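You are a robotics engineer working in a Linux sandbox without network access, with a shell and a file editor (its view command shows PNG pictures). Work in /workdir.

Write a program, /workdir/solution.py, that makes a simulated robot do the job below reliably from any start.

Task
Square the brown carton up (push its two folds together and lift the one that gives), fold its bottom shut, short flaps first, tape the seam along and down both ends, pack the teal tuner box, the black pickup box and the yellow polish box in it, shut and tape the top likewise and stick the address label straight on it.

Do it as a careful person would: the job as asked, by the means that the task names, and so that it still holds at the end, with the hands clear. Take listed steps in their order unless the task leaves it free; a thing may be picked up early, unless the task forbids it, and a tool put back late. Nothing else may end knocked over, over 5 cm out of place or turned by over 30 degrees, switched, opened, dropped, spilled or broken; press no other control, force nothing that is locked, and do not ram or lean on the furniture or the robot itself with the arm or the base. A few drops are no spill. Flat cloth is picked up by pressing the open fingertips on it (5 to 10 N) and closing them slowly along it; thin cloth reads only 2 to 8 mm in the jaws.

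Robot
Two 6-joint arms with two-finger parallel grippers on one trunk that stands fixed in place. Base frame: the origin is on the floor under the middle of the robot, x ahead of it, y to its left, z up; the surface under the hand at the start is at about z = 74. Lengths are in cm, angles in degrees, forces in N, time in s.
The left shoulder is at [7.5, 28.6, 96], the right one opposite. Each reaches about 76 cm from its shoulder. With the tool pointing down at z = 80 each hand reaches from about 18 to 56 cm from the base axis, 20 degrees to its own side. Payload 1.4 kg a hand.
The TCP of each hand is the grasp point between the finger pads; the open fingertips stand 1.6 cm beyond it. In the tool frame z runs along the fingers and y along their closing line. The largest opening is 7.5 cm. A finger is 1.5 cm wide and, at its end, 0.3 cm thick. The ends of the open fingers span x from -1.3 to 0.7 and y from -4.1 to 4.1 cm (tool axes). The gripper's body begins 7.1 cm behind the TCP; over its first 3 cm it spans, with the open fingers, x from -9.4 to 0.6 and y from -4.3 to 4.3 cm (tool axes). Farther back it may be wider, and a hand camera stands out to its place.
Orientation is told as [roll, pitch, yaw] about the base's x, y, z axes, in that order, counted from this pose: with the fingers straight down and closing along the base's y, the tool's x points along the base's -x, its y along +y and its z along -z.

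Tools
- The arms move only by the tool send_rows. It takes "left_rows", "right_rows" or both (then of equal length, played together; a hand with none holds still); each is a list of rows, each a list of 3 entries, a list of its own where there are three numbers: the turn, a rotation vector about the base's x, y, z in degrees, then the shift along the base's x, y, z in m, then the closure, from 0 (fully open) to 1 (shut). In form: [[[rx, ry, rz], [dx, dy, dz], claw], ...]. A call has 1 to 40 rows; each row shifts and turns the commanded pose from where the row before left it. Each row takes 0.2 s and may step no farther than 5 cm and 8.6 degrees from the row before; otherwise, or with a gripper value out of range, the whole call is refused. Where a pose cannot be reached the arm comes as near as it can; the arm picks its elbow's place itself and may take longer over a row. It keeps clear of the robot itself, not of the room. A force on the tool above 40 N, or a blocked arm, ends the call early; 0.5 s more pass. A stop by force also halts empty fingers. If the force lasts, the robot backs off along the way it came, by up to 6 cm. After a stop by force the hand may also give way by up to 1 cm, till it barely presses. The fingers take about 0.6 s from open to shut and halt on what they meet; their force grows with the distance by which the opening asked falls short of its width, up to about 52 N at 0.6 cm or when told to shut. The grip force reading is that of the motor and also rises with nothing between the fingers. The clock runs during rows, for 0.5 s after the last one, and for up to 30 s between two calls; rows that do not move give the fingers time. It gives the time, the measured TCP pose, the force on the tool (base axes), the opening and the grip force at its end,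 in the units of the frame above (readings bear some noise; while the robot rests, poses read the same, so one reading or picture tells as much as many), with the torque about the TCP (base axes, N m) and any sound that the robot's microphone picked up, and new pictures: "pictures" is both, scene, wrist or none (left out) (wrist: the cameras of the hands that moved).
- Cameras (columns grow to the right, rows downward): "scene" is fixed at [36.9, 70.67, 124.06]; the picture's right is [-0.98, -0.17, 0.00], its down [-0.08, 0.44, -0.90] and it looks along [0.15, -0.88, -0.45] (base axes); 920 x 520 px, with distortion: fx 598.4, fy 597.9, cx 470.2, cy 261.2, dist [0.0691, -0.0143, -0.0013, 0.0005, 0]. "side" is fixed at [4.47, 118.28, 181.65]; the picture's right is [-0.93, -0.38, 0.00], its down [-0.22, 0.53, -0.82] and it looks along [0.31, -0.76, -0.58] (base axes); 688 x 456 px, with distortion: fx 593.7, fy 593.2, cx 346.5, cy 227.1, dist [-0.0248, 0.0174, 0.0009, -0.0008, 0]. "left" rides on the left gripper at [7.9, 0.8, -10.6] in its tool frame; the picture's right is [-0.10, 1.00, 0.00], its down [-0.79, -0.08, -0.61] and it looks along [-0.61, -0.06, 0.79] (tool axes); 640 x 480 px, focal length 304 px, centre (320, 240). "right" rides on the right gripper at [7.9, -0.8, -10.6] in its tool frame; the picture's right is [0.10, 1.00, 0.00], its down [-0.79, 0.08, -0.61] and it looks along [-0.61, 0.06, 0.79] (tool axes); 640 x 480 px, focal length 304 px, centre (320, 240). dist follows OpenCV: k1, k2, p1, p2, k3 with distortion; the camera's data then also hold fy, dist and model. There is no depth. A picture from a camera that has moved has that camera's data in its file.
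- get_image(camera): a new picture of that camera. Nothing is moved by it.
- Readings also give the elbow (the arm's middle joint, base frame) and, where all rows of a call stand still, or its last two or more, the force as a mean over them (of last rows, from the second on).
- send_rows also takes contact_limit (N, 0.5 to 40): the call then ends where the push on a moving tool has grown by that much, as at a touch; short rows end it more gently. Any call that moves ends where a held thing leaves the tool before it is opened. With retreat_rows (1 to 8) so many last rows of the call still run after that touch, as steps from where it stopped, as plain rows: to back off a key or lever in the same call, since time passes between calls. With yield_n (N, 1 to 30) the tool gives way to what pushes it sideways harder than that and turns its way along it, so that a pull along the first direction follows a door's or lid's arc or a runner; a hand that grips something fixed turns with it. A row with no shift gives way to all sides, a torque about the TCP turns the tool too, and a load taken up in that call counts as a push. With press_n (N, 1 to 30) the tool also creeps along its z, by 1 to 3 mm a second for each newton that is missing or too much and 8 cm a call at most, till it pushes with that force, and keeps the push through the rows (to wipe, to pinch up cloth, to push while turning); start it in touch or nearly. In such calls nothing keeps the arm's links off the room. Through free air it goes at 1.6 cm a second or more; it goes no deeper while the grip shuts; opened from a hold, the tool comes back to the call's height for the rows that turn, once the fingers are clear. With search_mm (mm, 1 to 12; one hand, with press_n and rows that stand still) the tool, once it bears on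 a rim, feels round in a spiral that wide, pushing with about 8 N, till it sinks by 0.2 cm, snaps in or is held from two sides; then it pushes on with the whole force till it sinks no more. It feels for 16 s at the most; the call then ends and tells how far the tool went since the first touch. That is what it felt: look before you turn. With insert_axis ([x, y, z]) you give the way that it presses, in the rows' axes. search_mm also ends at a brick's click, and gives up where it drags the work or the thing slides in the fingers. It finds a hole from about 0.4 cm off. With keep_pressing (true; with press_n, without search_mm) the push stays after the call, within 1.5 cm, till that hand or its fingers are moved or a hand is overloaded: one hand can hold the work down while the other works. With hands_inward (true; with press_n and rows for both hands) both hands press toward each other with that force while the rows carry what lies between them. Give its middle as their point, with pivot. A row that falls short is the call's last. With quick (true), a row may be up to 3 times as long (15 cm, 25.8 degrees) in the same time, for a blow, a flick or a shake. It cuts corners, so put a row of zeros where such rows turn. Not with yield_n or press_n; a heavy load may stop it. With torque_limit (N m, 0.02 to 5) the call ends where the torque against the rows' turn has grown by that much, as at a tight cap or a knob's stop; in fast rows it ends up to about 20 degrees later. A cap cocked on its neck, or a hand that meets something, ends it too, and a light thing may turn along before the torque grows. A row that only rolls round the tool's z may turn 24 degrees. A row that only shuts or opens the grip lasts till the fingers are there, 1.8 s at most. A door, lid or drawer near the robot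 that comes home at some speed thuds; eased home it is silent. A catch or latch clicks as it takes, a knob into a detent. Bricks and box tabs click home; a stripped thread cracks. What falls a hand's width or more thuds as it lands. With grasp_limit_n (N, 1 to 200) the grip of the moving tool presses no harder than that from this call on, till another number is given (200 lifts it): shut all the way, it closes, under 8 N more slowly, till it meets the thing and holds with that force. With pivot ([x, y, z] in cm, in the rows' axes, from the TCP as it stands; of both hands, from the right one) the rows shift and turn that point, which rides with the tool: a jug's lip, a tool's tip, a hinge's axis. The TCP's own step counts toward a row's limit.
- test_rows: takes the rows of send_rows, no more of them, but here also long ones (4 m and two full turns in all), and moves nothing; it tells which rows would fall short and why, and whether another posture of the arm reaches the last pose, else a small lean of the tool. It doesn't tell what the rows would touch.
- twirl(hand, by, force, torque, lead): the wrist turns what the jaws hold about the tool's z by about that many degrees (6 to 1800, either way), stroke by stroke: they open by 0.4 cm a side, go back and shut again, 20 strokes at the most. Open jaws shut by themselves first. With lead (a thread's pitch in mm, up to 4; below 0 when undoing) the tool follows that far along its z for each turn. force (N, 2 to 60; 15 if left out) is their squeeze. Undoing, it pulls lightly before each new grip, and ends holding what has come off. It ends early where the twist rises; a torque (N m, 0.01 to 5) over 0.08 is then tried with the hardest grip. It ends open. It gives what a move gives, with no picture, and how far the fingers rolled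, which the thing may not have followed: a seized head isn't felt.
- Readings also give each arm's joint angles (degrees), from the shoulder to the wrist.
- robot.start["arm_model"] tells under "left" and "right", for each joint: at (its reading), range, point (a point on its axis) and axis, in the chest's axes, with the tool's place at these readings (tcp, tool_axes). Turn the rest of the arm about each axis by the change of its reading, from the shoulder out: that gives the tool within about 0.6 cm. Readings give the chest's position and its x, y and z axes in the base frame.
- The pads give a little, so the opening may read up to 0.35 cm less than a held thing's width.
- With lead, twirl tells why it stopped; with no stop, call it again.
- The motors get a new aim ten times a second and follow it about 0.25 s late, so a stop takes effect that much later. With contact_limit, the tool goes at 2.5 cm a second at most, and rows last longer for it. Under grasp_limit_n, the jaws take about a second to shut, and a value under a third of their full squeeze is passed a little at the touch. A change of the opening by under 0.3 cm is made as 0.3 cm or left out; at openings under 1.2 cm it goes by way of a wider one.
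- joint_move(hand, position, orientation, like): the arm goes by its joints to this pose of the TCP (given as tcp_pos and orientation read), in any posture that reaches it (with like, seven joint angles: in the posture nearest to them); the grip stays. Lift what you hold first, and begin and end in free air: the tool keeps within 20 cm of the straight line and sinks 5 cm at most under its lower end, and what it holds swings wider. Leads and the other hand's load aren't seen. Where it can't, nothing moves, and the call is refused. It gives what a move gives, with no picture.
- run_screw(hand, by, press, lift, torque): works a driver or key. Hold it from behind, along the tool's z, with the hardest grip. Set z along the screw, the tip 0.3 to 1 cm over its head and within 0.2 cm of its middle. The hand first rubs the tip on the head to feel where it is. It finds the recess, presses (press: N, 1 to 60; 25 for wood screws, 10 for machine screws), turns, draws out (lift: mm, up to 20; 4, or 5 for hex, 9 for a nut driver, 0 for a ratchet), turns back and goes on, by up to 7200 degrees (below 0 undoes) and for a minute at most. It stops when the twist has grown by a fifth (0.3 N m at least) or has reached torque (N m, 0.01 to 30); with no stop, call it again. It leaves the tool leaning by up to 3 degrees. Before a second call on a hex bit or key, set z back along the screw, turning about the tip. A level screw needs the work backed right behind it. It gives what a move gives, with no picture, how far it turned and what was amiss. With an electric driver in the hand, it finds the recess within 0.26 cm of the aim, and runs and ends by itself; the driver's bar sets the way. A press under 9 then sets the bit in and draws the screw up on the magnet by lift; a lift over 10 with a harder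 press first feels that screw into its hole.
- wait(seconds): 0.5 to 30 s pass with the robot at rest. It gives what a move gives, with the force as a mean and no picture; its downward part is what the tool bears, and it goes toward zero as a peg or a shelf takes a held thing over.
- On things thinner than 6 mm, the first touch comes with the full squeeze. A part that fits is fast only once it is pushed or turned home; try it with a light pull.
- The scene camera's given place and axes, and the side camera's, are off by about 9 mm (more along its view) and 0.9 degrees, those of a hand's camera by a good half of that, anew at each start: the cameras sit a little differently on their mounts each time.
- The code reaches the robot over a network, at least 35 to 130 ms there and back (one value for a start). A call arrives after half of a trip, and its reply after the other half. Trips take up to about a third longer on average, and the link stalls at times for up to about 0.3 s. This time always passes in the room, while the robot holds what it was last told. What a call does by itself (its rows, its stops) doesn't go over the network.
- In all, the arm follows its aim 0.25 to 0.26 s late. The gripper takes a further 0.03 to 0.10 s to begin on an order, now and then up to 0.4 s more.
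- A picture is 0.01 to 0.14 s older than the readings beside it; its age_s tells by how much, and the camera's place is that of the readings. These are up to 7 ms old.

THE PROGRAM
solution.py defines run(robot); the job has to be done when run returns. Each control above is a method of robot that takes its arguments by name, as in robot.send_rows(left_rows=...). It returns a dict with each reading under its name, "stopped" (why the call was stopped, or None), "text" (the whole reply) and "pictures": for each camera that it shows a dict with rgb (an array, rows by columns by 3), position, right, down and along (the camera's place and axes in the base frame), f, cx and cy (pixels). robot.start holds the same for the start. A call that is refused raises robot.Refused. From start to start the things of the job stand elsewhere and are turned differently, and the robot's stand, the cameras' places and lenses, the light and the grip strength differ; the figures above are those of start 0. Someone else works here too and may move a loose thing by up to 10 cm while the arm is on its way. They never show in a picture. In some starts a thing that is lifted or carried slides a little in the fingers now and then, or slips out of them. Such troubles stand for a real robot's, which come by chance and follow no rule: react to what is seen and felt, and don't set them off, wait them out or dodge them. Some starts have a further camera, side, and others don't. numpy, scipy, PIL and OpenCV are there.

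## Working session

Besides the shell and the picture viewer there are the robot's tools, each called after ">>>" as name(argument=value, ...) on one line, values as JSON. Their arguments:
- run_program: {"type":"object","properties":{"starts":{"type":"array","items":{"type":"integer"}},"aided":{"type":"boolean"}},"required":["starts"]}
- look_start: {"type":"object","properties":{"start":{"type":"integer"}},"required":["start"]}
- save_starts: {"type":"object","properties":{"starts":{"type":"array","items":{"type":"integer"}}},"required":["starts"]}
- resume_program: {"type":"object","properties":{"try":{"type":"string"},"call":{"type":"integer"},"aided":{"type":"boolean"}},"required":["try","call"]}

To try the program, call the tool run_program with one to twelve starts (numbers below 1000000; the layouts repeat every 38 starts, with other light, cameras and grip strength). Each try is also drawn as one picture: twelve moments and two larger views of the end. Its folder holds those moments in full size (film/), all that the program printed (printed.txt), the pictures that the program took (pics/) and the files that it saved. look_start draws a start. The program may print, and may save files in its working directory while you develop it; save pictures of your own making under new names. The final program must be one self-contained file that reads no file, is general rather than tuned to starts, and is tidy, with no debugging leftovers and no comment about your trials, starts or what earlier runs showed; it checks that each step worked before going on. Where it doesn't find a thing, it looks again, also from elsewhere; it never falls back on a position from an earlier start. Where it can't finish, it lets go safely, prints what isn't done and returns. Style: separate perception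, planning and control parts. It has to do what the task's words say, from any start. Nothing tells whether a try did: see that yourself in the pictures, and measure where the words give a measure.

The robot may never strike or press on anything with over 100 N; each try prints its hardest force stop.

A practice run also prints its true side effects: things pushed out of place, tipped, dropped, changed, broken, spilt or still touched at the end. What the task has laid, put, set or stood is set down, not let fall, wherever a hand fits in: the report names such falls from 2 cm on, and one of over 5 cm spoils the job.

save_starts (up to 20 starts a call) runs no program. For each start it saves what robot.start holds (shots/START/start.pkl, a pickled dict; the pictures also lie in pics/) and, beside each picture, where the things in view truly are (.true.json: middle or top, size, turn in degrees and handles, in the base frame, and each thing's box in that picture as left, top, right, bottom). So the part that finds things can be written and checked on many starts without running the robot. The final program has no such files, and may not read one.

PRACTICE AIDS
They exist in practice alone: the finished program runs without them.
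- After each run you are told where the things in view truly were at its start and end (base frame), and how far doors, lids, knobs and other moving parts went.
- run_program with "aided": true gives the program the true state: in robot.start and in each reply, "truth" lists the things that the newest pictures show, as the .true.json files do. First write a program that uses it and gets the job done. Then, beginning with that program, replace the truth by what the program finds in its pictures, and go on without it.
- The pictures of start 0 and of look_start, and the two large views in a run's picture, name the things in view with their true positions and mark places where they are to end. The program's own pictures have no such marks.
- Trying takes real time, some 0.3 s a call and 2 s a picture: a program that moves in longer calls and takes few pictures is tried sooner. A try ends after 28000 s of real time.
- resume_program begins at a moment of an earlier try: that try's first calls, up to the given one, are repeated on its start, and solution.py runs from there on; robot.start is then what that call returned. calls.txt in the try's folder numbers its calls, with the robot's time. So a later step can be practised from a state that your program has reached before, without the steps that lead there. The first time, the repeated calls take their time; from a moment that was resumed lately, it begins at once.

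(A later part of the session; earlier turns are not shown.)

```bash
cd /workdir && cat src/f2_flaps.py src/f2_gun.py src/h2_folding.py
```

```text
# ---------------------------------------------------------------- planning: folding the flaps

CREASE_TORQUE = (31.0, 46.0)
NEARLY_SQUARE = 5
SPAN_OFFSET = 2.4
HOLD_FORCE = 15.0
PINCHED_UP_TO = 45


def crease_force(axis, angle, reach):
    return CREASE_TORQUE[axis] / reach * np.interp(angle, (0, 11, 60), (0, 1, 0.8))


def squared(carton, angle):
    """The carton, as its short flaps force it square when they are folded in by an angle."""
    return Carton(carton.pose, carton.shear * np.interp(angle, (10, 40), (1, 0)), carton.below)


def fold_options(carton, axis, side, stations, offsets):
    """Ways to fold a flap with the pad of the outer finger; stations are (angle, reach from the hinge, gap)."""
    upright = squared(carton, 25).flap(axis, side, 0)
    across, out = upright.R[:, 0], upright.R[:, 2]
    tilts = [(tilt, fade) for tilt in range(-48, 49, 12) for fade in (0, 0.004)[:1 + (abs(tilt) > 20)]]
    for offset, camera, (tilt, fade), lean, growth in itertools.product(offsets, (1, -1), tilts, (0, 12, 24, 36), (0, 0.15, 0.3)):
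        aims = []
        for angle, reach, gap in stations:
            flap = squared(carton, angle).flap(axis, side, angle)
            axes = turn(across, lean + growth * angle) @ turn(out, tilt * (1 - fade * angle)) @ tool_axes(-Z, camera * across)
            outer = np.sign(axes[:, 1] @ out)
            corner = vec(-0.3 - np.sign(round(axes[2, 0], 3)), outer * (gap / 2 + 0.25 * (lean + (1 + growth) * angle > 90)), 1.6)
            push = -flap.R[:, 2] * crease_force(axis, angle, reach)
            place = flap(0, reach, CARD / 2) + carton.pose.R[:, 1 - axis] * offset
            aims.append(Aim.at(place, axes, corner, push, gap))
        beside = aims[0].away(out * (aims[0].gap / 2 - 0.5))
        yield lean / 60 + growth / 2 + abs(tilt) / 150 + abs(offset - offsets[0]) / 10, [beside.away(Z * 3.5), beside] + aims


def span_aim(carton, angle, load=1.0):
    """The open left hand with one fingertip on the left short flap; at 90 degrees the other meets the right one."""
    flap = squared(carton, 90).flap(0, 1, angle)
    side = carton.pose.R[:, 1]
    axes = turn(carton.pose.R[:, 0], -28) @ tool_axes(-Z, side)
    corner = vec(0.7, FULL_GAP / 2, 1.6)
    reach = WALL_HALF[0] - FULL_GAP / 2
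    return Aim.at(flap(SPAN_OFFSET, reach, CARD / 2), axes, corner, -flap.R[:, 2] * load * crease_force(0, angle, reach), FULL_GAP)


def far_flap_angles(start):
    return [max(angle, min(start, PINCHED_UP_TO)) for angle in (0, 18, 35, PINCHED_UP_TO, 56, 71)]


def pinch_options(carton, start):
    """Ways for the right hand to take the far long flap by its corner, turn it, and push it on with the jaws ajar."""
    seam = carton.pose.R[:, 0]
    for tilt in range(30, 81, 5):
        aims = []
        for angle in far_flap_angles(start):
            flap, held = carton.flap(1, -1, angle), carton.flap(1, -1, min(angle, PINCHED_UP_TO))
            axes = turn(held.R[:, 2], tilt) @ tool_axes(-held.R[:, 1], -seam)
            if angle <= PINCHED_UP_TO:
                aims.append(Aim.at(flap(0, 6.6, 0) - seam * 9.4, axes, vec(-0.3, 0, 0.3), -Z * max(0, angle - 20) / 3.5, 0.0))
            else:
                pad = vec(0.7, np.sign(axes[:, 1] @ held.R[:, 2]) * 1.3, 1.6)
                aims.append(Aim.at(flap(0, 5.4, CARD / 2) - seam * 8.5, axes, pad, -Z * 13, 2.6))
        around = aims[0].changed(gap=3.0)
        yield abs(tilt - 55) / 100, [around.away(-around.pose.R[:, 2] * 4.5), around] + aims


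def pressing_aim(carton, axes, along, across, height, force):
    """A shut hand's aim that presses its lowest corner on the shut flaps, or stands over them."""
    corner = vec(-0.3 - np.sign(axes[2, 0]), -0.25 * np.sign(axes[2, 1]), 1.6)
    return Aim.at(carton.pose(along, across, SHUT_HEIGHT + height), axes, corner, -Z * force, 0.0)


def fin_options(carton):
    """Ways for the shut right hand to fold both long flaps down with the edge of its fin, laid across the seam.
    It ends with its tip on the near flap and the far flap caught under the rising fin."""
    stations = ((4.2, 9.0, 0, 2), (4.2, 6.3, 1, 2), (3.6, 4.0, 6, 3), (2.6, 2.0, 9, 9), (1.6, 0.0, HOLD_FORCE, 17), (1.6, 1.5, 0, 17))
    for along, swing, roll in itertools.product((1, 3, -1, 5), (95, 80, 65, 50), (0, -15, -30)):
        yield abs(swing - 85) / 60 + abs(roll) / 40 + abs(along) / 8, [
            pressing_aim(carton, carton.pose.R @ turn(Z, swing) @ turn(Y, rise - roll / 6) @ turn(X, roll) @ tool_axes(X - Z, X + Z), along, *station)
            for *station, rise in stations]


def aside_options(carton, lifted):
    """Ways for that hand to make way for the roller and press on the far flap, beside the seam."""
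    for along, way, lean, twist in itertools.product((2, -1, -4), (240, 255), (20, 30, 40), (-30, 0, 30, 60, 90)):
        axes = carton.pose.R @ turn(Z, way) @ turn(Y, lean) @ turn(Z, twist) @ TOOL_DOWN
        over, down = (pressing_aim(carton, axes, along, -5.2, *station) for station in ((1.5, 0), (0, HOLD_FORCE)))
        yield (lean + abs(twist - 30) / 6) / 60 + abs(along - 2) / 6, [lifted.toward(over, 0.5), over, down]


def plan_short_flaps(room, carton):
    """The aims with which the left and the right hand fold the short flaps in."""
    stations = {"left": [(angle, 6.4, 4.0) for angle in (0, 20, 40, 60, 75, 75, 75)],
                "right": [(0, 6.6, 3.8), (20, 6.6, 3.8), (40, 6.6, 3.8), (60, 6.4, 3.8), (78, 6.1, 3.8), (90, 5.3, 1.5), (102, 4.6, 1.5)]}
    touched = {hand: [squared(carton, angle).blocks(max(20, angle)) for angle, _, _ in some[:1] * 2 + some] for hand, some in stations.items()}
    offsets = [2.5, 1.5, 3.5] if carton.shear <= NEARLY_SQUARE else [1.5, 0.5, 2.5]
    left = room.choose("left", fold_options(carton, 0, 1, stations["left"], offsets[:2]), ignore=[CARTON], touched=touched["left"])
    others = [aim.posture("left") for aim in left[:-1] + [span_aim(carton, 92)]]
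    right = room.choose("right", fold_options(carton, 0, -1, stations["right"], offsets), others, ignore=[CARTON], touched=touched["right"])
    return left, right


def plan_far_flap(room, carton, start, left):
    """The right hand's aims at the far long flap: near it, about it, and at each of its angles."""
    touched = [carton.blocks(92, (-4, angle))[:-1] for angle in [start] * 2 + far_flap_angles(start)]
    return room.choose("right", pinch_options(carton, start), left, ignore=[CARTON], touched=touched, least=0.3)


def plan_near_flap(room, carton, right):
    """The left hand's aims that push the near long flap down while the right hand holds the far one."""
    stations = [(angle, reach, 4.5) for angle, reach in ((0, 6.9), (12, 7.0), (24, 7.0), (38, 7.0), (56, 6.8), (74, 6.5), (91, 6.2))]
    touched = [carton.blocks(92, (max(20, angle), PINCHED_UP_TO)) for angle, _, _ in stations[:1] * 2 + stations]
    return room.choose("left", fold_options(carton, 1, 1, stations, [-3, -1]), right, ignore=[CARTON], touched=touched)


# ---------------------------------------------------------------- planning: the tape gun

def handle_grasp(along, pitch, camera):
    """The tool's pose in the gun's frame, with the hand's camera toward the nose (1) or the handle's end (-1)."""
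    return Pose((along, HANDLE_Y, -0.5), tool_axes(turn(Y, -pitch) @ -Z, X * camera))


TAPE_FORCE = 8.0
TAPING_GRASP = handle_grasp(-6.0, 0, 1)
PARKS = [Pose((x, y, TABLE_Z + GUN_WIDTH / 2), turn(Z, heading)) @ Pose(-ROLL)
         for x, y, heading in itertools.product(range(32, 41, 2), range(22, 33, 2), (25, 32, 39, 46, 53))]


def gun_load(grasp):
    return placed(GUN_BALLS, grasp.inv())


def swing_poses(start, goal, count=6):
    """Poses of the lying gun on the way from one pose to another, turning about its roll."""
    hub = Pose(ROLL)
    return [(start @ hub).toward(goal @ hub, k / (count - 1)) @ hub.inv() for k in range(count)]


def swing_options(poses):
    for along, pitch in itertools.product((-7.5, -9.0, -10.5), (20, 10, 0, -10, -20, -30)):
        aims = [Aim(pose @ handle_grasp(along, pitch, -1), gap=0.0) for pose in poses]
        first, last = aims[0].changed(gap=6.0), aims[-1].changed(gap=6.0)
        yield abs(pitch) / 40 + abs(along + 9) / 10, [first.away(Z * 6), first] + aims + [last, last.away(Z * 6)]


def plan_swing(room, start, goals, other):
    """The left hand's aims that drag the lying gun to the first of some poses that it can be brought to."""
    for goal in goals:
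        poses = swing_poses(start, goal)
        if min(room.space(pose(GUN_BALLS[:, :3]), [GUN]) for pose in poses[1:]) < 2.0:
            continue
        touched = [[block.on(pose) for block in GUN_BLOCKS[:2]] for pose in poses[:1] * 2 + poses + poses[-1:] * 2]
        aims = room.rank("left", swing_options(poses), other, ignore=(GUN, "table"), touched=touched, least=0.1, enough=2.0)[1]
        if aims:
            return aims, goal
    raise Trouble("there is no room to turn the tape gun")


def taking_aims(gun):
    around = Aim(gun @ TAPING_GRASP, gap=6.0)
    return [around.away(Z * 6), around]


def taking_ease(room, gun):
    return min(room.ease("left", aim, ignore=(GUN, "table")) for aim in taking_aims(gun))


def park_worth(room, table, gun):
    """How well the gun lies on the table, clear of other things, and to hand for taping."""
    place = min(room.space(gun(GUN_BALLS[:, :3]), [GUN]) - 2.1, -table.distances(gun(GUN_MIDDLE) - Z * 10) - 1.5)
    return place if place < 0 else min(place, taking_ease(room, gun))


def plan_parks(room, table):
    """The poses in which the gun may lie for the left hand to take it up for taping, the best first."""
    return sorted(PARKS, key=lambda gun: np.linalg.norm(gun(ROLL)[:2] - (36, 28)) / 30 - park_worth(room, table, gun))[:12]


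def gun_on(carton, along, height, handle):
    """The gun with its roller at a place over the seam and its handle raised by an angle from the way it goes."""
    nose = turn(Y, -handle) @ -X
    axes = carton.pose.R @ np.column_stack([nose, np.cross(Y, nose), Y])
    return Pose(carton.pose(along, 0, height) - axes @ ROLLER, axes)


def roller_aim(carton, along, height, handle, ahead=0.0, up=0.0):
    """The left hand's aim that puts the roller at a place over the seam and presses it ahead and up."""
    return Aim(gun_on(carton, along, height, handle) @ TAPING_GRASP, carton.pose.R @ vec(ahead, 0, up), TAPING_GRASP.inv()(ROLLER), 0.0)


def taping_strokes(carton):
    """The aims of the strokes that lay the tape up the right wall, along the seam and down the left wall, and cut it."""
    end, top, press = WALL_HALF[0] + CARD / 2 + ROLLER_RADIUS, SHUT_HEIGHT + ROLLER_RADIUS, TAPE_FORCE
    strokes = {"near": [(-end - 3, 0.6, 88), (-end - 0.6, 0.6, 88)],
               "start": [(-end, 0.6, 88, press)],
               "up": [(-end, 0.2, 88, press), (-end, 4.4, 88, press)],
               "over": [(-end - 0.4, 4.4, 88), (-end - 0.4, top + 1.8, 88), (-10, top + 1.8, 88), (-10, top, 88, 0, -press - 2),
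                        (-6.8, top, 86, 0, -press - 2)],
               "along": [(-1, top, 68, 0, -press - 1), (5, top, 52, 0, -press), (9.9, top, 42, 0, -press)],
               "down": [(9.9, top + 0.7, 42), (end + 0.7, top + 0.7, 38), (end + 0.6, 4.3, 36), (end, 4.3, 36, -press), (end, 0.3, 36, -press)],
               "cut": [(end, -0.7, 38, -4), (end, -0.7, 58, -4), (end + 3, -0.2, 52)]}
    return {name: [roller_aim(carton, *station) for station in stations] for name, stations in strokes.items()}


def plan_hold(room, carton):
    """The right hand's aims that hold the flaps down and those that make way, clear of the left hand's strokes with the gun."""
    strokes = taping_strokes(carton)
    if min(aim.margin("left") for aims in strokes.values() for aim in aims) < 3:
        raise Trouble("the carton stands where it cannot be taped")
    early, late = (Sweep([aim.posture("left", gun_load(TAPING_GRASP)) for name in names for aim in strokes[name]])
                   for names in (("near", "up", "over"), ("along", "down", "cut")))
    waiting, conditions = strokes["over"][-1].posture("left", gun_load(TAPING_GRASP)), dict(ignore=[CARTON], least=0.0, enough=2.0)
    hold = room.choose("right", fin_options(carton), [None] * 4 + [early, waiting], **conditions)
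    return hold[:-1], hold[-1:] + room.choose("right", aside_options(carton, hold[-1]), [waiting, waiting, late], **conditions)


WORK_PLACES = ((41, 2, 38), (43.5, -1, 38), (41, -1, 38), (43.5, 2, 41), (41, 5, 39), (43.5, -4, 36), (38.5, 2, 43), (38.5, 5, 43))


def plan_work_place(room, table):
    """The level frame at which the carton is folded and taped: well on the table, with room to take the gun and for its strokes."""
    def worth(frame):
        cartons = [standing(frame, below) for below in (OPEN_HEIGHT, SHUT_HEIGHT)]
        aims = [aim for carton in cartons for stroke in taping_strokes(carton).values() for aim in stroke]
        then = room.having(CARTON, [cartons[0].hull(SHUT_HEIGHT)])
        return min(min(room.clearance(aim.posture("left", gun_load(TAPING_GRASP)), ignore=(GUN, CARTON, "table")) for aim in aims),
                   room.space(outline(cartons[0].hull()), [CARTON]) - 1, -table.distances(frame.p - Z * 19) - 8.5,
                   max(park_worth(then, table, gun) for gun in PARKS) + 0.5, 2.0)

    return max((Pose((x, y, TABLE_Z), turn(Z, heading)) for x, y, heading in WORK_PLACES), key=worth)


# ---------------------------------------------------------------- control: folding the flaps

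FULL_GRIP = 200.0


class Folding(Skill):
    """Folds the four flaps of the carton's upper end in and holds them down."""

    def fold(self):
        """Goes on from the state in which the flaps were last seen, till the long ones lie half shut over the short ones."""
        near, far = self.eyes.flaps[1]
        if far < 22:
            if self.eyes.carton.shear > NEARLY_SQUARE:
                self.square_by_flaps()
            self.span()
        if min(near, far) < 22:
            self.near_flap(self.far_flap())
        self.eyes.standing(HALF_SHUT, FAR_BENT, SHORT_BENT)
        if self.eyes.flaps[1].min() < 22:
            raise Trouble("the long flaps do not stay bent")

    def short_flaps(self):
        """Folds them in, one with each hand. Returns the aims of both."""
        arms = self.arms
        left, right = plan_short_flaps(self.room, self.eyes.carton)
        arms.travel("left", left[0])
        arms.travel("right", right[0])
        arms.move({"left": left[1], "right": right[1]})
        arms.settle(*SIDE)
        arms.move({"left": left[2:], "right": right[2:]}, 1.0)
        return left, right

    def square_by_flaps(self):
        """Folds the short flaps in once, which takes the shear out of the carton."""
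        self.arms.move({hand: [aim.away(0) for aim in aims[7:3:-1]] + [aims[4].away(Z * 5)] for hand, aims in zip(SIDE, self.short_flaps())}, 1.2)
        self.eyes.standing(SHORT_BENT)

    def span(self):
        """Folds the short flaps in, and leaves the open left hand holding them with a fingertip on each."""
        arms, carton = self.arms, self.eyes.carton
        left, right = self.short_flaps()
        arms.move({"left": [left[5].away(0), left[4].away(0), left[3].away(Z), span_aim(carton, 28, 0)]}, 1.2)
        arms.settle("left")
        arms.move({"left": [span_aim(carton, *station) for station in ((45, 0.2), (60, 0.5), (76, 0.9), (93, 1.0))]}, 1.0)
        seam = carton.pose.R[:, 0]
        arms.move({"left": arms.aim["left"].changed(push=-Z * 6, point=vec(0.7, 0, 1.6)),
                   "right": [right[7].away(shift) for shift in (0, Z * 2 - seam * 2, Z * 9 - seam * 6)]}, 1.5)

    def far_flap(self):
        """Bends the far long flap over the short ones; the right hand keeps hold of it. Returns that hand's aims."""
        arms, start = self.arms, self.eyes.flaps[1, 1] * (self.eyes.flaps[1, 1] >= 22)
        carton = self.eyes.carton if start else self.eyes.standing((90, 0), hands=["right"])
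        far = plan_far_flap(self.room, carton, start, arms.posture("left"))
        arms.travel("right", far[0])
        arms.move({"right": far[1]}, 1.2)
        arms.settle("right")
        arms.grip("right", 0.0, grasp_limit_n=FULL_GRIP)
        if arms.gap("right") < CARD / 3:
            raise Trouble("the hand does not get hold of the far flap")
        arms.move({"right": far[3:5]}, 1.0)
        if np.linalg.norm(arms.miss("right")) > 2.0:
            raise Trouble("the far flap is caught")
        arms.move({"right": [far[5], far[5].changed(gap=far[6].gap)] + far[6:]}, 1.0)
        if not start:
            arms.withdraw("left", 12)
        arms.move({"right": [far[6].away(0), far[5].changed(gap=far[6].gap), far[5]]}, 1.0)
        return far

    def near_flap(self, far):
        """Bends the near long flap down, while the right hand braces the carton by the far one."""
        arms, carton = self.arms, self.eyes.standing(FAR_BENT, hands=["left"])
        near = plan_near_flap(self.room, carton, arms.posture("right"))
        arms.travel("left", near[0])
        arms.move({"left": near[1]}, 1.2)
        arms.settle("left")
        yielding = [far[5]] * 6 + [far[5].toward(far[4], 0.5)]
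        against = [aim.changed(push=aim.push - other.push * vec(0.9, 0.9, 0)) for aim, other in zip(yielding, near[2:])]
        arms.move({"left": near[2:], "right": against}, 0.8)
        arms.move({"left": [aim.away(0) for aim in near[7:4:-1]] + [near[5].away(Z * 4 + carton.pose.R[:, 1] * 2)]}, 1.5)
        arms.move({"right": far[4].changed(gap=3.0).away(0)}, rest=1)
        arms.withdraw("right", 5)

    def hold_down(self):
        """Leaves the right hand pressing on the seam; returns its aims for moving beside it."""
        arms = self.arms
        hold, aside = plan_hold(self.room, self.eyes.carton)
        arms.travel("left", REST["left"])
        arms.travel("right", hold[0])
        arms.settle("right")
        arms.move({"right": hold[1:]}, 0.8)
        self.eyes.standing(SHUT, hands=["left"])
        if np.linalg.norm(arms.miss("right")) > 1.6:
            raise Trouble("the flaps do not go down")
        return aside
```

```bash
cd /workdir && cat src/f_plan.py src/g_ctl.py
```

```text
# ---------------------------------------------------------------- planning: room for the arms

JOINT_STIFFNESS = vec(330, 380, 400, 18, 11.5, 11.5)
JOINT_GIVE = np.degrees(1 / JOINT_STIFFNESS) + GEAR_GIVE
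BODY = [Block(Pose((-1, 0, 86)), (37.6, 120, 8.4)), Block(Pose((0, 0, 100)), (12, 12, 120))]
WAY_LOW, WAY_HIGH = vec(-90, -50, 30, -85, 6, -114), vec(130, 114, 171, 85, 174, 114)


class Trouble(Exception):
    """A step could not be done."""


class Halted(Trouble):
    """An arm was stopped, or lost what it held."""


class Aim:
    """Where a tool is to be, with what force one of its points is to push there, and how wide its jaws stand."""

    def __init__(self, pose, push=(0, 0, 0), point=FINGERTIP, gap=None):
        self.pose, self.push, self.point, self.gap = pose, np.array(push, float), np.array(point, float), gap

    @classmethod
    def at(cls, place, axes, point=FINGERTIP, push=(0, 0, 0), gap=None):
        return cls(Pose(place - axes @ point, axes), push, point, gap)

    @property
    def place(self):
        return self.pose(self.point)

    def changed(self, **parts):
        return Aim(**{**vars(self), **parts})

    def away(self, shift):
        """The same aim, shifted and pushing on nothing."""
        return self.changed(pose=self.pose.shifted(shift), push=(0, 0, 0))

    def toward(self, other, s):
        def between(a, b):
            return a + s * (b - a)

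        gap = other.gap if self.gap is None or other.gap is None else between(self.gap, other.gap)
        return Aim.at(between(self.place, other.place), self.pose.toward(other.pose, s).R, between(self.point, other.point),
                      between(self.push, other.push), gap)

    def posture(self, hand, load=None):
        return Posture(hand, inverse(hand, self.pose), self.gap or 0.0, load)

    def margin(self, hand):
        """Degrees by which the joints stay inside their ranges, also with what they have to be commanded on for the push."""
        margin = joint_margin(hand, self.pose)
        if margin < 0 or not self.push.any():
            return margin
        q = inverse(hand, self.pose)
        q = q + joint_torques(hand, q, self.push, self.place) * JOINT_GIVE
        return min(margin, (q - JOINT_LOW).min() + 3, (JOINT_HIGH - q).min() + 3)


class Room:
    """The obstacles round the arms, and free ways between them."""

    def __init__(self):
        self.blocks = {"table": [Block(Pose((60, 0, TABLE_Z - 20)), (200, 200, 40))]}
        self.random = np.random.default_rng(0)

    def put(self, name, pose):
        self.blocks[name] = [block.on(pose) for block in THINGS[name].blocks]

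    def having(self, name, blocks):
        """Another room, in which one thing takes up other blocks."""
        room = Room()
        room.blocks = {**self.blocks, name: blocks}
        return room

    def bound(self, table, leaflet, gun):
        """Notes the wall at the table's right end, the instruction board, and the other work that lies beyond the tape gun."""
        near, right, _ = table.corners()[0]
        beyond = Pose((near + 33, gun.p[1] + 59, TABLE_Z))
        self.blocks["surroundings"] = [Block(Pose((50, right - 21, 100)), (200, 40, 200)), Block(beyond, (66, 100, 8)),
                                       Block(leaflet @ LEAFLET.pose @ Pose(X * 3), LEAFLET.size + X * 6),
                                       Block(beyond @ LEAFLET.pose @ Pose(X * 3), (6, 100, 30))]

    def obstacles(self, ignore=()):
        return [block for name, blocks in self.blocks.items() if name not in ignore for block in blocks]

    def space(self, points, ignore=()):
        """Least distance of some points from what stands on and about the table."""
        return float(min(block.distances(points).min() for block in self.obstacles(("table", *ignore)) + BODY))

    def clearance(self, posture, other=None, ignore=(), touched=()):
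        """Least distance of an arm from the obstacles, itself and the other arm. Fingertips may meet touched blocks."""
        points, radii = posture.outline[:, :3], posture.outline[:, 3]
        gaps = [(block.distances(points) - radii).min() for block in self.obstacles(ignore)]
        body = min((block.distances(points) - radii).min() for block in BODY)
        gaps.append(min(body + 1.0, 8 * body + 1.0))
        for block in touched:
            distances = block.distances(points) - radii
            distances[:len(FINGER_TAPER)] = np.where(FINGER_TAPER > 10, 10, distances[:len(FINGER_TAPER)] * FINGER_TAPER)
            gaps.append(distances.min())
        gaps.append(ball_gap(posture.front, posture.upper_arm) - 1.5)
        if other is not None:
            gaps.append(ball_gap(posture.bulk, other.bulk))
        return float(min(gaps))

    def ease(self, hand, aim, other=None, load=None, ignore=(), touched=()):
        """How well an arm takes an aim: its clearance in cm, or less where a joint nears its end."""
        reach = aim.margin(hand) / 5
        if reach < 0.6:
            return reach - 5
        room = self.clearance(aim.posture(hand, load), other, ignore, touched)
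        return min(reach, room, 3.0) + 0.05 * min(reach, 7.0) + 0.05 * min(room, 6.0)

    def rank(self, hand, options, others=None, load=None, ignore=(), touched=None, least=0.8, enough=4.0):
        """Of options (penalty, aims in a list or in named stages) the one that the arm takes with most ease: that ease and its aims."""
        best, chosen = -math.inf, (-math.inf, None)
        for penalty, stages in options:
            worst, aims = enough, sum(stages.values(), []) if isinstance(stages, dict) else stages
            for k in sorted(range(len(aims)), key=lambda k: -abs(2 * k - len(aims))):
                if worst - penalty <= best or worst < least:
                    break
                other = others[k] if isinstance(others, list) else others
                worst = min(worst, self.ease(hand, aims[k], other, load, ignore, touched[k] if touched else ()))
            if worst - penalty > best and worst >= least:
                best, chosen = worst - penalty, (worst, stages)
        return chosen

    def choose(self, hand, options, *others, **conditions):
        aims = self.rank(hand, options, *others, **conditions)[1]
        if aims is None:
            raise Trouble(f"the {hand} hand has no room to work")
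        return aims

    def route(self, hand, start, goal, gap, other=None, load=None, ignore=()):
        """Joint angles of the corners of a free way from start to goal; it keeps a margin, less so near its ends."""
        def room_at(q):
            return self.clearance(Posture(hand, q, gap, load), other, ignore)

        def free(a, b, margin):
            count = int(np.abs(b - a).max() / 3) + 1
            for k in sorted(range(1, count + 1), key=lambda k: -(k & -k)):
                q = a + (b - a) * k / count
                if room_at(q) < min([margin] + [have + margin / 30 * np.abs(q - end).max() for end, have in ends]):
                    return False
            return True

        ends = [(q, room_at(q) - 0.2) for q in (start, goal)]
        for margin in (2.5, 1.4, 0.6):
            way = self.explore(hand, start, goal, functools.partial(free, margin=margin))
            if way:
                return way
        raise Trouble(f"no free way for the {hand} arm")

    def explore(self, hand, start, goal, free):
        """Grows a tree of free steps from each end till they meet."""
        if free(start, goal):
            return [goal]
        trees = [[(start, None)], [(goal, None)]]
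        for attempt in range(1000):
            tree, facing = trees[attempt % 2], trees[1 - attempt % 2]
            if attempt % 4 < 2:
                node = tree[self.random.integers(len(tree))]
                target = inverse(hand, forward(hand, node[0]).shifted(self.random.normal((0, 0, 5), 4)))
            else:
                target = start + (goal - start) * self.random.random() + self.random.normal(size=6) * (15 + attempt / 20)
                node = min(tree, key=lambda item: np.linalg.norm(item[0] - target))
                target = node[0] + (target - node[0]) * self.random.choice((0.3, 1.0))
            if (np.clip(target, WAY_LOW, WAY_HIGH) != target).any() or not free(node[0], target):
                continue
            tree.append((target, node))
            nearest = min(facing, key=lambda item: np.linalg.norm(item[0] - target))
            if free(target, nearest[0]):
                way = self.branch(tree[-1])[::-1] + self.branch(nearest)
                return self.shortened(way[::-1] if attempt % 2 else way, free)[1:]
        return None

    @staticmethod
    def branch(node):
        return [node[0]] + (Room.branch(node[1]) if node[1] else [])

    @staticmethod
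    def shortened(way, free):
        for _ in range(5):
            k = 1
            while k < len(way) - 1:
                nearer = (2 * way[k] + way[k - 1] + way[k + 1]) / 4
                if free(way[k - 1], way[k + 1]):
                    del way[k]
                    continue
                if free(way[k - 1], nearer) and free(nearer, way[k + 1]):
                    way[k] = nearer
                k += 1
        return way


# ---------------------------------------------------------------- control: moving the arms

OTHER = {"left": "right", "right": "left"}
JOINT_LAG = vec(0.07, 0.12, 0.08, 0.33, 0.27, 0.32)
JOINT_DROOP = vec(-0.07, 0.13, -0.02, -0.04, -0.05, -0.05)


class Arms:
    """Moves both arms in true coordinates, by way of their models."""

    def __init__(self, robot, room):
        self.robot, self.room, self.reply = robot, room, robot.start
        self.models = {hand: ArmModel(hand) for hand in SIDE}
        self.opening = {hand: self.gap(hand) for hand in SIDE}
        self.load = {hand: None for hand in SIDE}
        self.weight = {hand: (0.0, FINGERTIP) for hand in SIDE}
        self.command, self.aim, self.trim, self.lag = {}, {}, {}, {}
        for hand in SIDE:
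            self.rebase(hand)

    def rebase(self, hand):
        """Takes the place where an arm stands as its command."""
        self.command[hand] = Pose(self.reply[hand + "_tcp_pos"], from_rpy(self.reply[hand + "_orientation"]))
        self.trim[hand], self.lag[hand] = np.zeros(6), np.zeros(6)
        self.aim[hand] = Aim(self.pose(hand), gap=self.opening[hand])

    def recalibrate(self, models):
        self.models = models
        for hand in SIDE:
            self.aim[hand] = Aim(self.pose(hand), gap=self.opening[hand])

    def readings(self, hand):
        return np.delete(np.array(self.reply[hand + "_joint angles"], float), 2)

    def angles(self, hand):
        """The readings, less what the gears give under the tool's load."""
        q = self.readings(hand)
        if not (self.weight[hand][0] or hand in self.aim and self.aim[hand].push.any()):
            return q
        own = weight_torques(hand, q)
        borne = np.radians(inverse(hand, self.command[hand]) - q - self.lag[hand] + JOINT_DROOP) * JOINT_STIFFNESS
        return q + gear_errors(own - borne) - gear_errors(own)

    def pose(self, hand):
        return self.models[hand].tool(self.angles(hand))

    def gap(self, hand):
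        return float(self.reply[hand + "_finger_gap"])

    def force(self, hand):
        return np.array(self.reply[hand + "_force"], float)

    def posture(self, hand):
        return Posture(hand, inverse(hand, self.pose(hand)), self.gap(hand), self.load[hand])

    def carrying(self, hand, q):
        weight, middle = self.weight[hand]
        return joint_torques(hand, q, Z * weight, forward(hand, q)(middle))

    def commands_for(self, hand, track):
        """The poses to command so that the soft, rubbing joints follow a list of aims."""
        commands, last = [self.command[hand]], self.models[hand].readings(self.aim[hand].pose)
        for aim in track:
            q = self.models[hand].readings(aim.pose)
            self.lag[hand], last = np.clip(self.lag[hand] + q - last, -JOINT_LAG, JOINT_LAG), q
            torques = joint_torques(hand, q, aim.push, forward(hand, q)(aim.point)) + self.carrying(hand, q)
            q = q + torques * JOINT_GIVE + self.lag[hand] + self.trim[hand] - JOINT_DROOP
            commands.append(forward(hand, np.clip(q, JOINT_LOW + 0.7, JOINT_HIGH - 0.7)))
        return commands

    def play(self, tracks, **options):
        """Plays lists of aims, one aim a row."""
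        commands = {hand: self.commands_for(hand, track) for hand, track in tracks.items()}
        rows = {hand: [] for hand in tracks}
        for k in range(len(next(iter(tracks.values())))):
            steps = {hand: (poses[k + 1].p - poses[k].p, rotvec(poses[k + 1].R @ poses[k].R.T)) for hand, poses in commands.items()}
            parts = int(max(max(np.linalg.norm(shift) / 4.8, np.linalg.norm(spin) / 8.3) for shift, spin in steps.values())) + 1
            for hand, (shift, spin) in steps.items():
                if tracks[hand][k].gap is not None:
                    self.opening[hand] = tracks[hand][k].gap
                claw = float(np.clip(1 - self.opening[hand] / FULL_GAP, 0, 1))
                rows[hand] += [[(spin / parts).tolist(), (shift / parts / 100).tolist(), claw]] * parts
        count = len(next(iter(rows.values())))
        calls = math.ceil(count / 40)
        for k in range(calls):
            part = slice(k * count // calls, (k + 1) * count // calls)
            self.reply = self.robot.send_rows(**{hand + "_rows": rows[hand][part] for hand in rows}, **options)
            if self.reply["stopped"] or "out of reach" in self.reply["text"]:
                for hand in tracks:
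                    self.opening[hand] = FULL_GAP * (1 - rows[hand][part][0][2])
                    self.rebase(hand)
                raise Halted(f"the {' or '.join(tracks)} arm was stopped")
        for hand, track in tracks.items():
            self.command[hand], self.aim[hand] = commands[hand][-1], track[-1].changed(gap=self.opening[hand])

    def move(self, goals, pace=2.5, rest=0, **options):
        """Moves along straight lines through a pose or aim, or a list of them, for each hand; pace is in cm a row."""
        goals = {hand: [g if isinstance(g, Aim) else Aim(g) for g in (goal if isinstance(goal, list) else [goal])]
                 for hand, goal in goals.items()}
        tracks = {hand: [self.aim[hand]] for hand in goals}
        for k in range(max(map(len, goals.values()))):
            legs = {hand: (tracks[hand][-1], aims[min(k, len(aims) - 1)]) for hand, aims in goals.items()}
            length = max(max(a.pose.gap(b.pose)[0], a.pose.gap(b.pose)[1] / 3, np.linalg.norm(a.push - b.push) / 5)
                         for a, b in legs.values())
            count = max(1, math.ceil(length / pace))
            for hand, (a, b) in legs.items():
                tracks[hand] += [a.toward(b, (n + 1) / count) for n in range(count)]
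        self.play({hand: track[1:] + track[-1:] * rest for hand, track in tracks.items()}, **options)

    def grip(self, hand, gap, **options):
        self.play({hand: [self.aim[hand].changed(gap=gap)] * 2}, **options)

    def withdraw(self, hand, distance):
        """Draws a hand back along its fingers."""
        aim = self.aim[hand]
        self.move({hand: aim.away(-aim.pose.R[:, 2] * distance)}, 2.0)

    def travel(self, hand, goal, ignore=(), pace=4.0):
        """Takes one arm to an aim by a free way."""
        if joint_margin(hand, goal.pose) < 1:
            raise Trouble(f"a place is out of the {hand} arm's reach")
        way = [inverse(hand, self.aim[hand].pose)]
        way += self.room.route(hand, way[0], inverse(hand, goal.pose), max(self.gap(hand), goal.gap or 0),
                               self.posture(OTHER[hand]), self.load[hand], ignore)
        track = []
        for a, b in zip(way, way[1:]):
            shift, spin = forward(hand, a).gap(forward(hand, b))
            count = math.ceil(max(shift * 1.1, spin / 1.9, np.abs(b - a).max() / 2) / pace + 0.01)
            track += [Aim(forward(hand, a + (b - a) * (n + 1) / count)) for n in range(count)]
        track[len(track) // 3:] = [aim.changed(gap=goal.gap) for aim in track[len(track) // 3:]]
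        self.trim[hand] = np.zeros(6)
        self.play({hand: track + [goal]})

    def unload(self, hand):
        self.load[hand], self.weight[hand] = None, (0.0, FINGERTIP)

    def come_off(self, hand):
        """Lets go, and draws a hand out of whatever it is at."""
        self.unload(hand)
        self.relax(hand)
        self.grip(hand, min(FULL_GAP, self.gap(hand) + 2.0))
        aim = self.aim[hand]
        ways = [unit(Z * up - aim.pose.R[:, 2] * back) for up, back in ((0.3, 1), (1, 1), (1, 0), (1, -0.5))]
        for goal in (aim.away(way * distance) for distance in (8, 4) for way in ways):
            if self.room.ease(hand, goal, self.posture(OTHER[hand]), ignore=[CARTON]) > 0.5:
                return self.move({hand: goal}, 1.5)

    def place(self, hand):
        return self.pose(hand)(self.aim[hand].point)

    def miss(self, hand):
        return self.place(hand) - self.aim[hand].place

    def relax(self, hand):
        """Stops a hand's push, where it is."""
        self.move({hand: self.aim[hand].away(self.miss(hand))}, 1.0)

    def strain(self, hand):
        q = self.readings(hand)
        carried = np.degrees(self.carrying(hand, q) / JOINT_STIFFNESS)
        return inverse(hand, self.command[hand]) - q - carried - self.trim[hand] - self.lag[hand] + JOINT_DROOP

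    def felt(self, hand):
        """The force with which the tool pushes, from how far the joints give way."""
        q = self.readings(hand)
        give = [np.degrees(joint_torques(hand, q, axis, forward(hand, q)(self.aim[hand].point)) / JOINT_STIFFNESS) for axis in (X, Y, Z)]
        return np.linalg.lstsq((np.array(give) / JOINT_LAG).T, self.strain(hand) / JOINT_LAG, rcond=None)[0]

    def stray(self, hand):
        """By how much a hand misses its aim, other than along its push."""
        miss, push = self.miss(hand), self.aim[hand].push
        return miss - push * (push @ miss) / max(push @ push, 1e-6)

    def settle(self, *hands, within=0.15):
        """Makes up for what is left of the joints' friction and of a load's weight."""
        for _ in range(3):
            off = [hand for hand in hands if np.linalg.norm(self.stray(hand)) > within]
            if not off:
                return
            for hand in off:
                goal = self.aim[hand].pose.shifted(self.miss(hand) - self.stray(hand))
                self.trim[hand] = np.clip(self.trim[hand] + 0.7 * (inverse(hand, goal) - inverse(hand, self.pose(hand))), -4, 4)
            self.play({hand: [self.aim[hand]] for hand in off})

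    def look(self, hand, slack=9):
        picture = self.robot.get_image(camera=hand)["pictures"][hand]
        in_the_way = np.vstack([self.posture(OTHER[hand]).bulk, self.posture(hand).upper_arm])
        return View(hand, picture, self.angles(hand), self.gap(hand), self.models[hand], in_the_way, slack)
```

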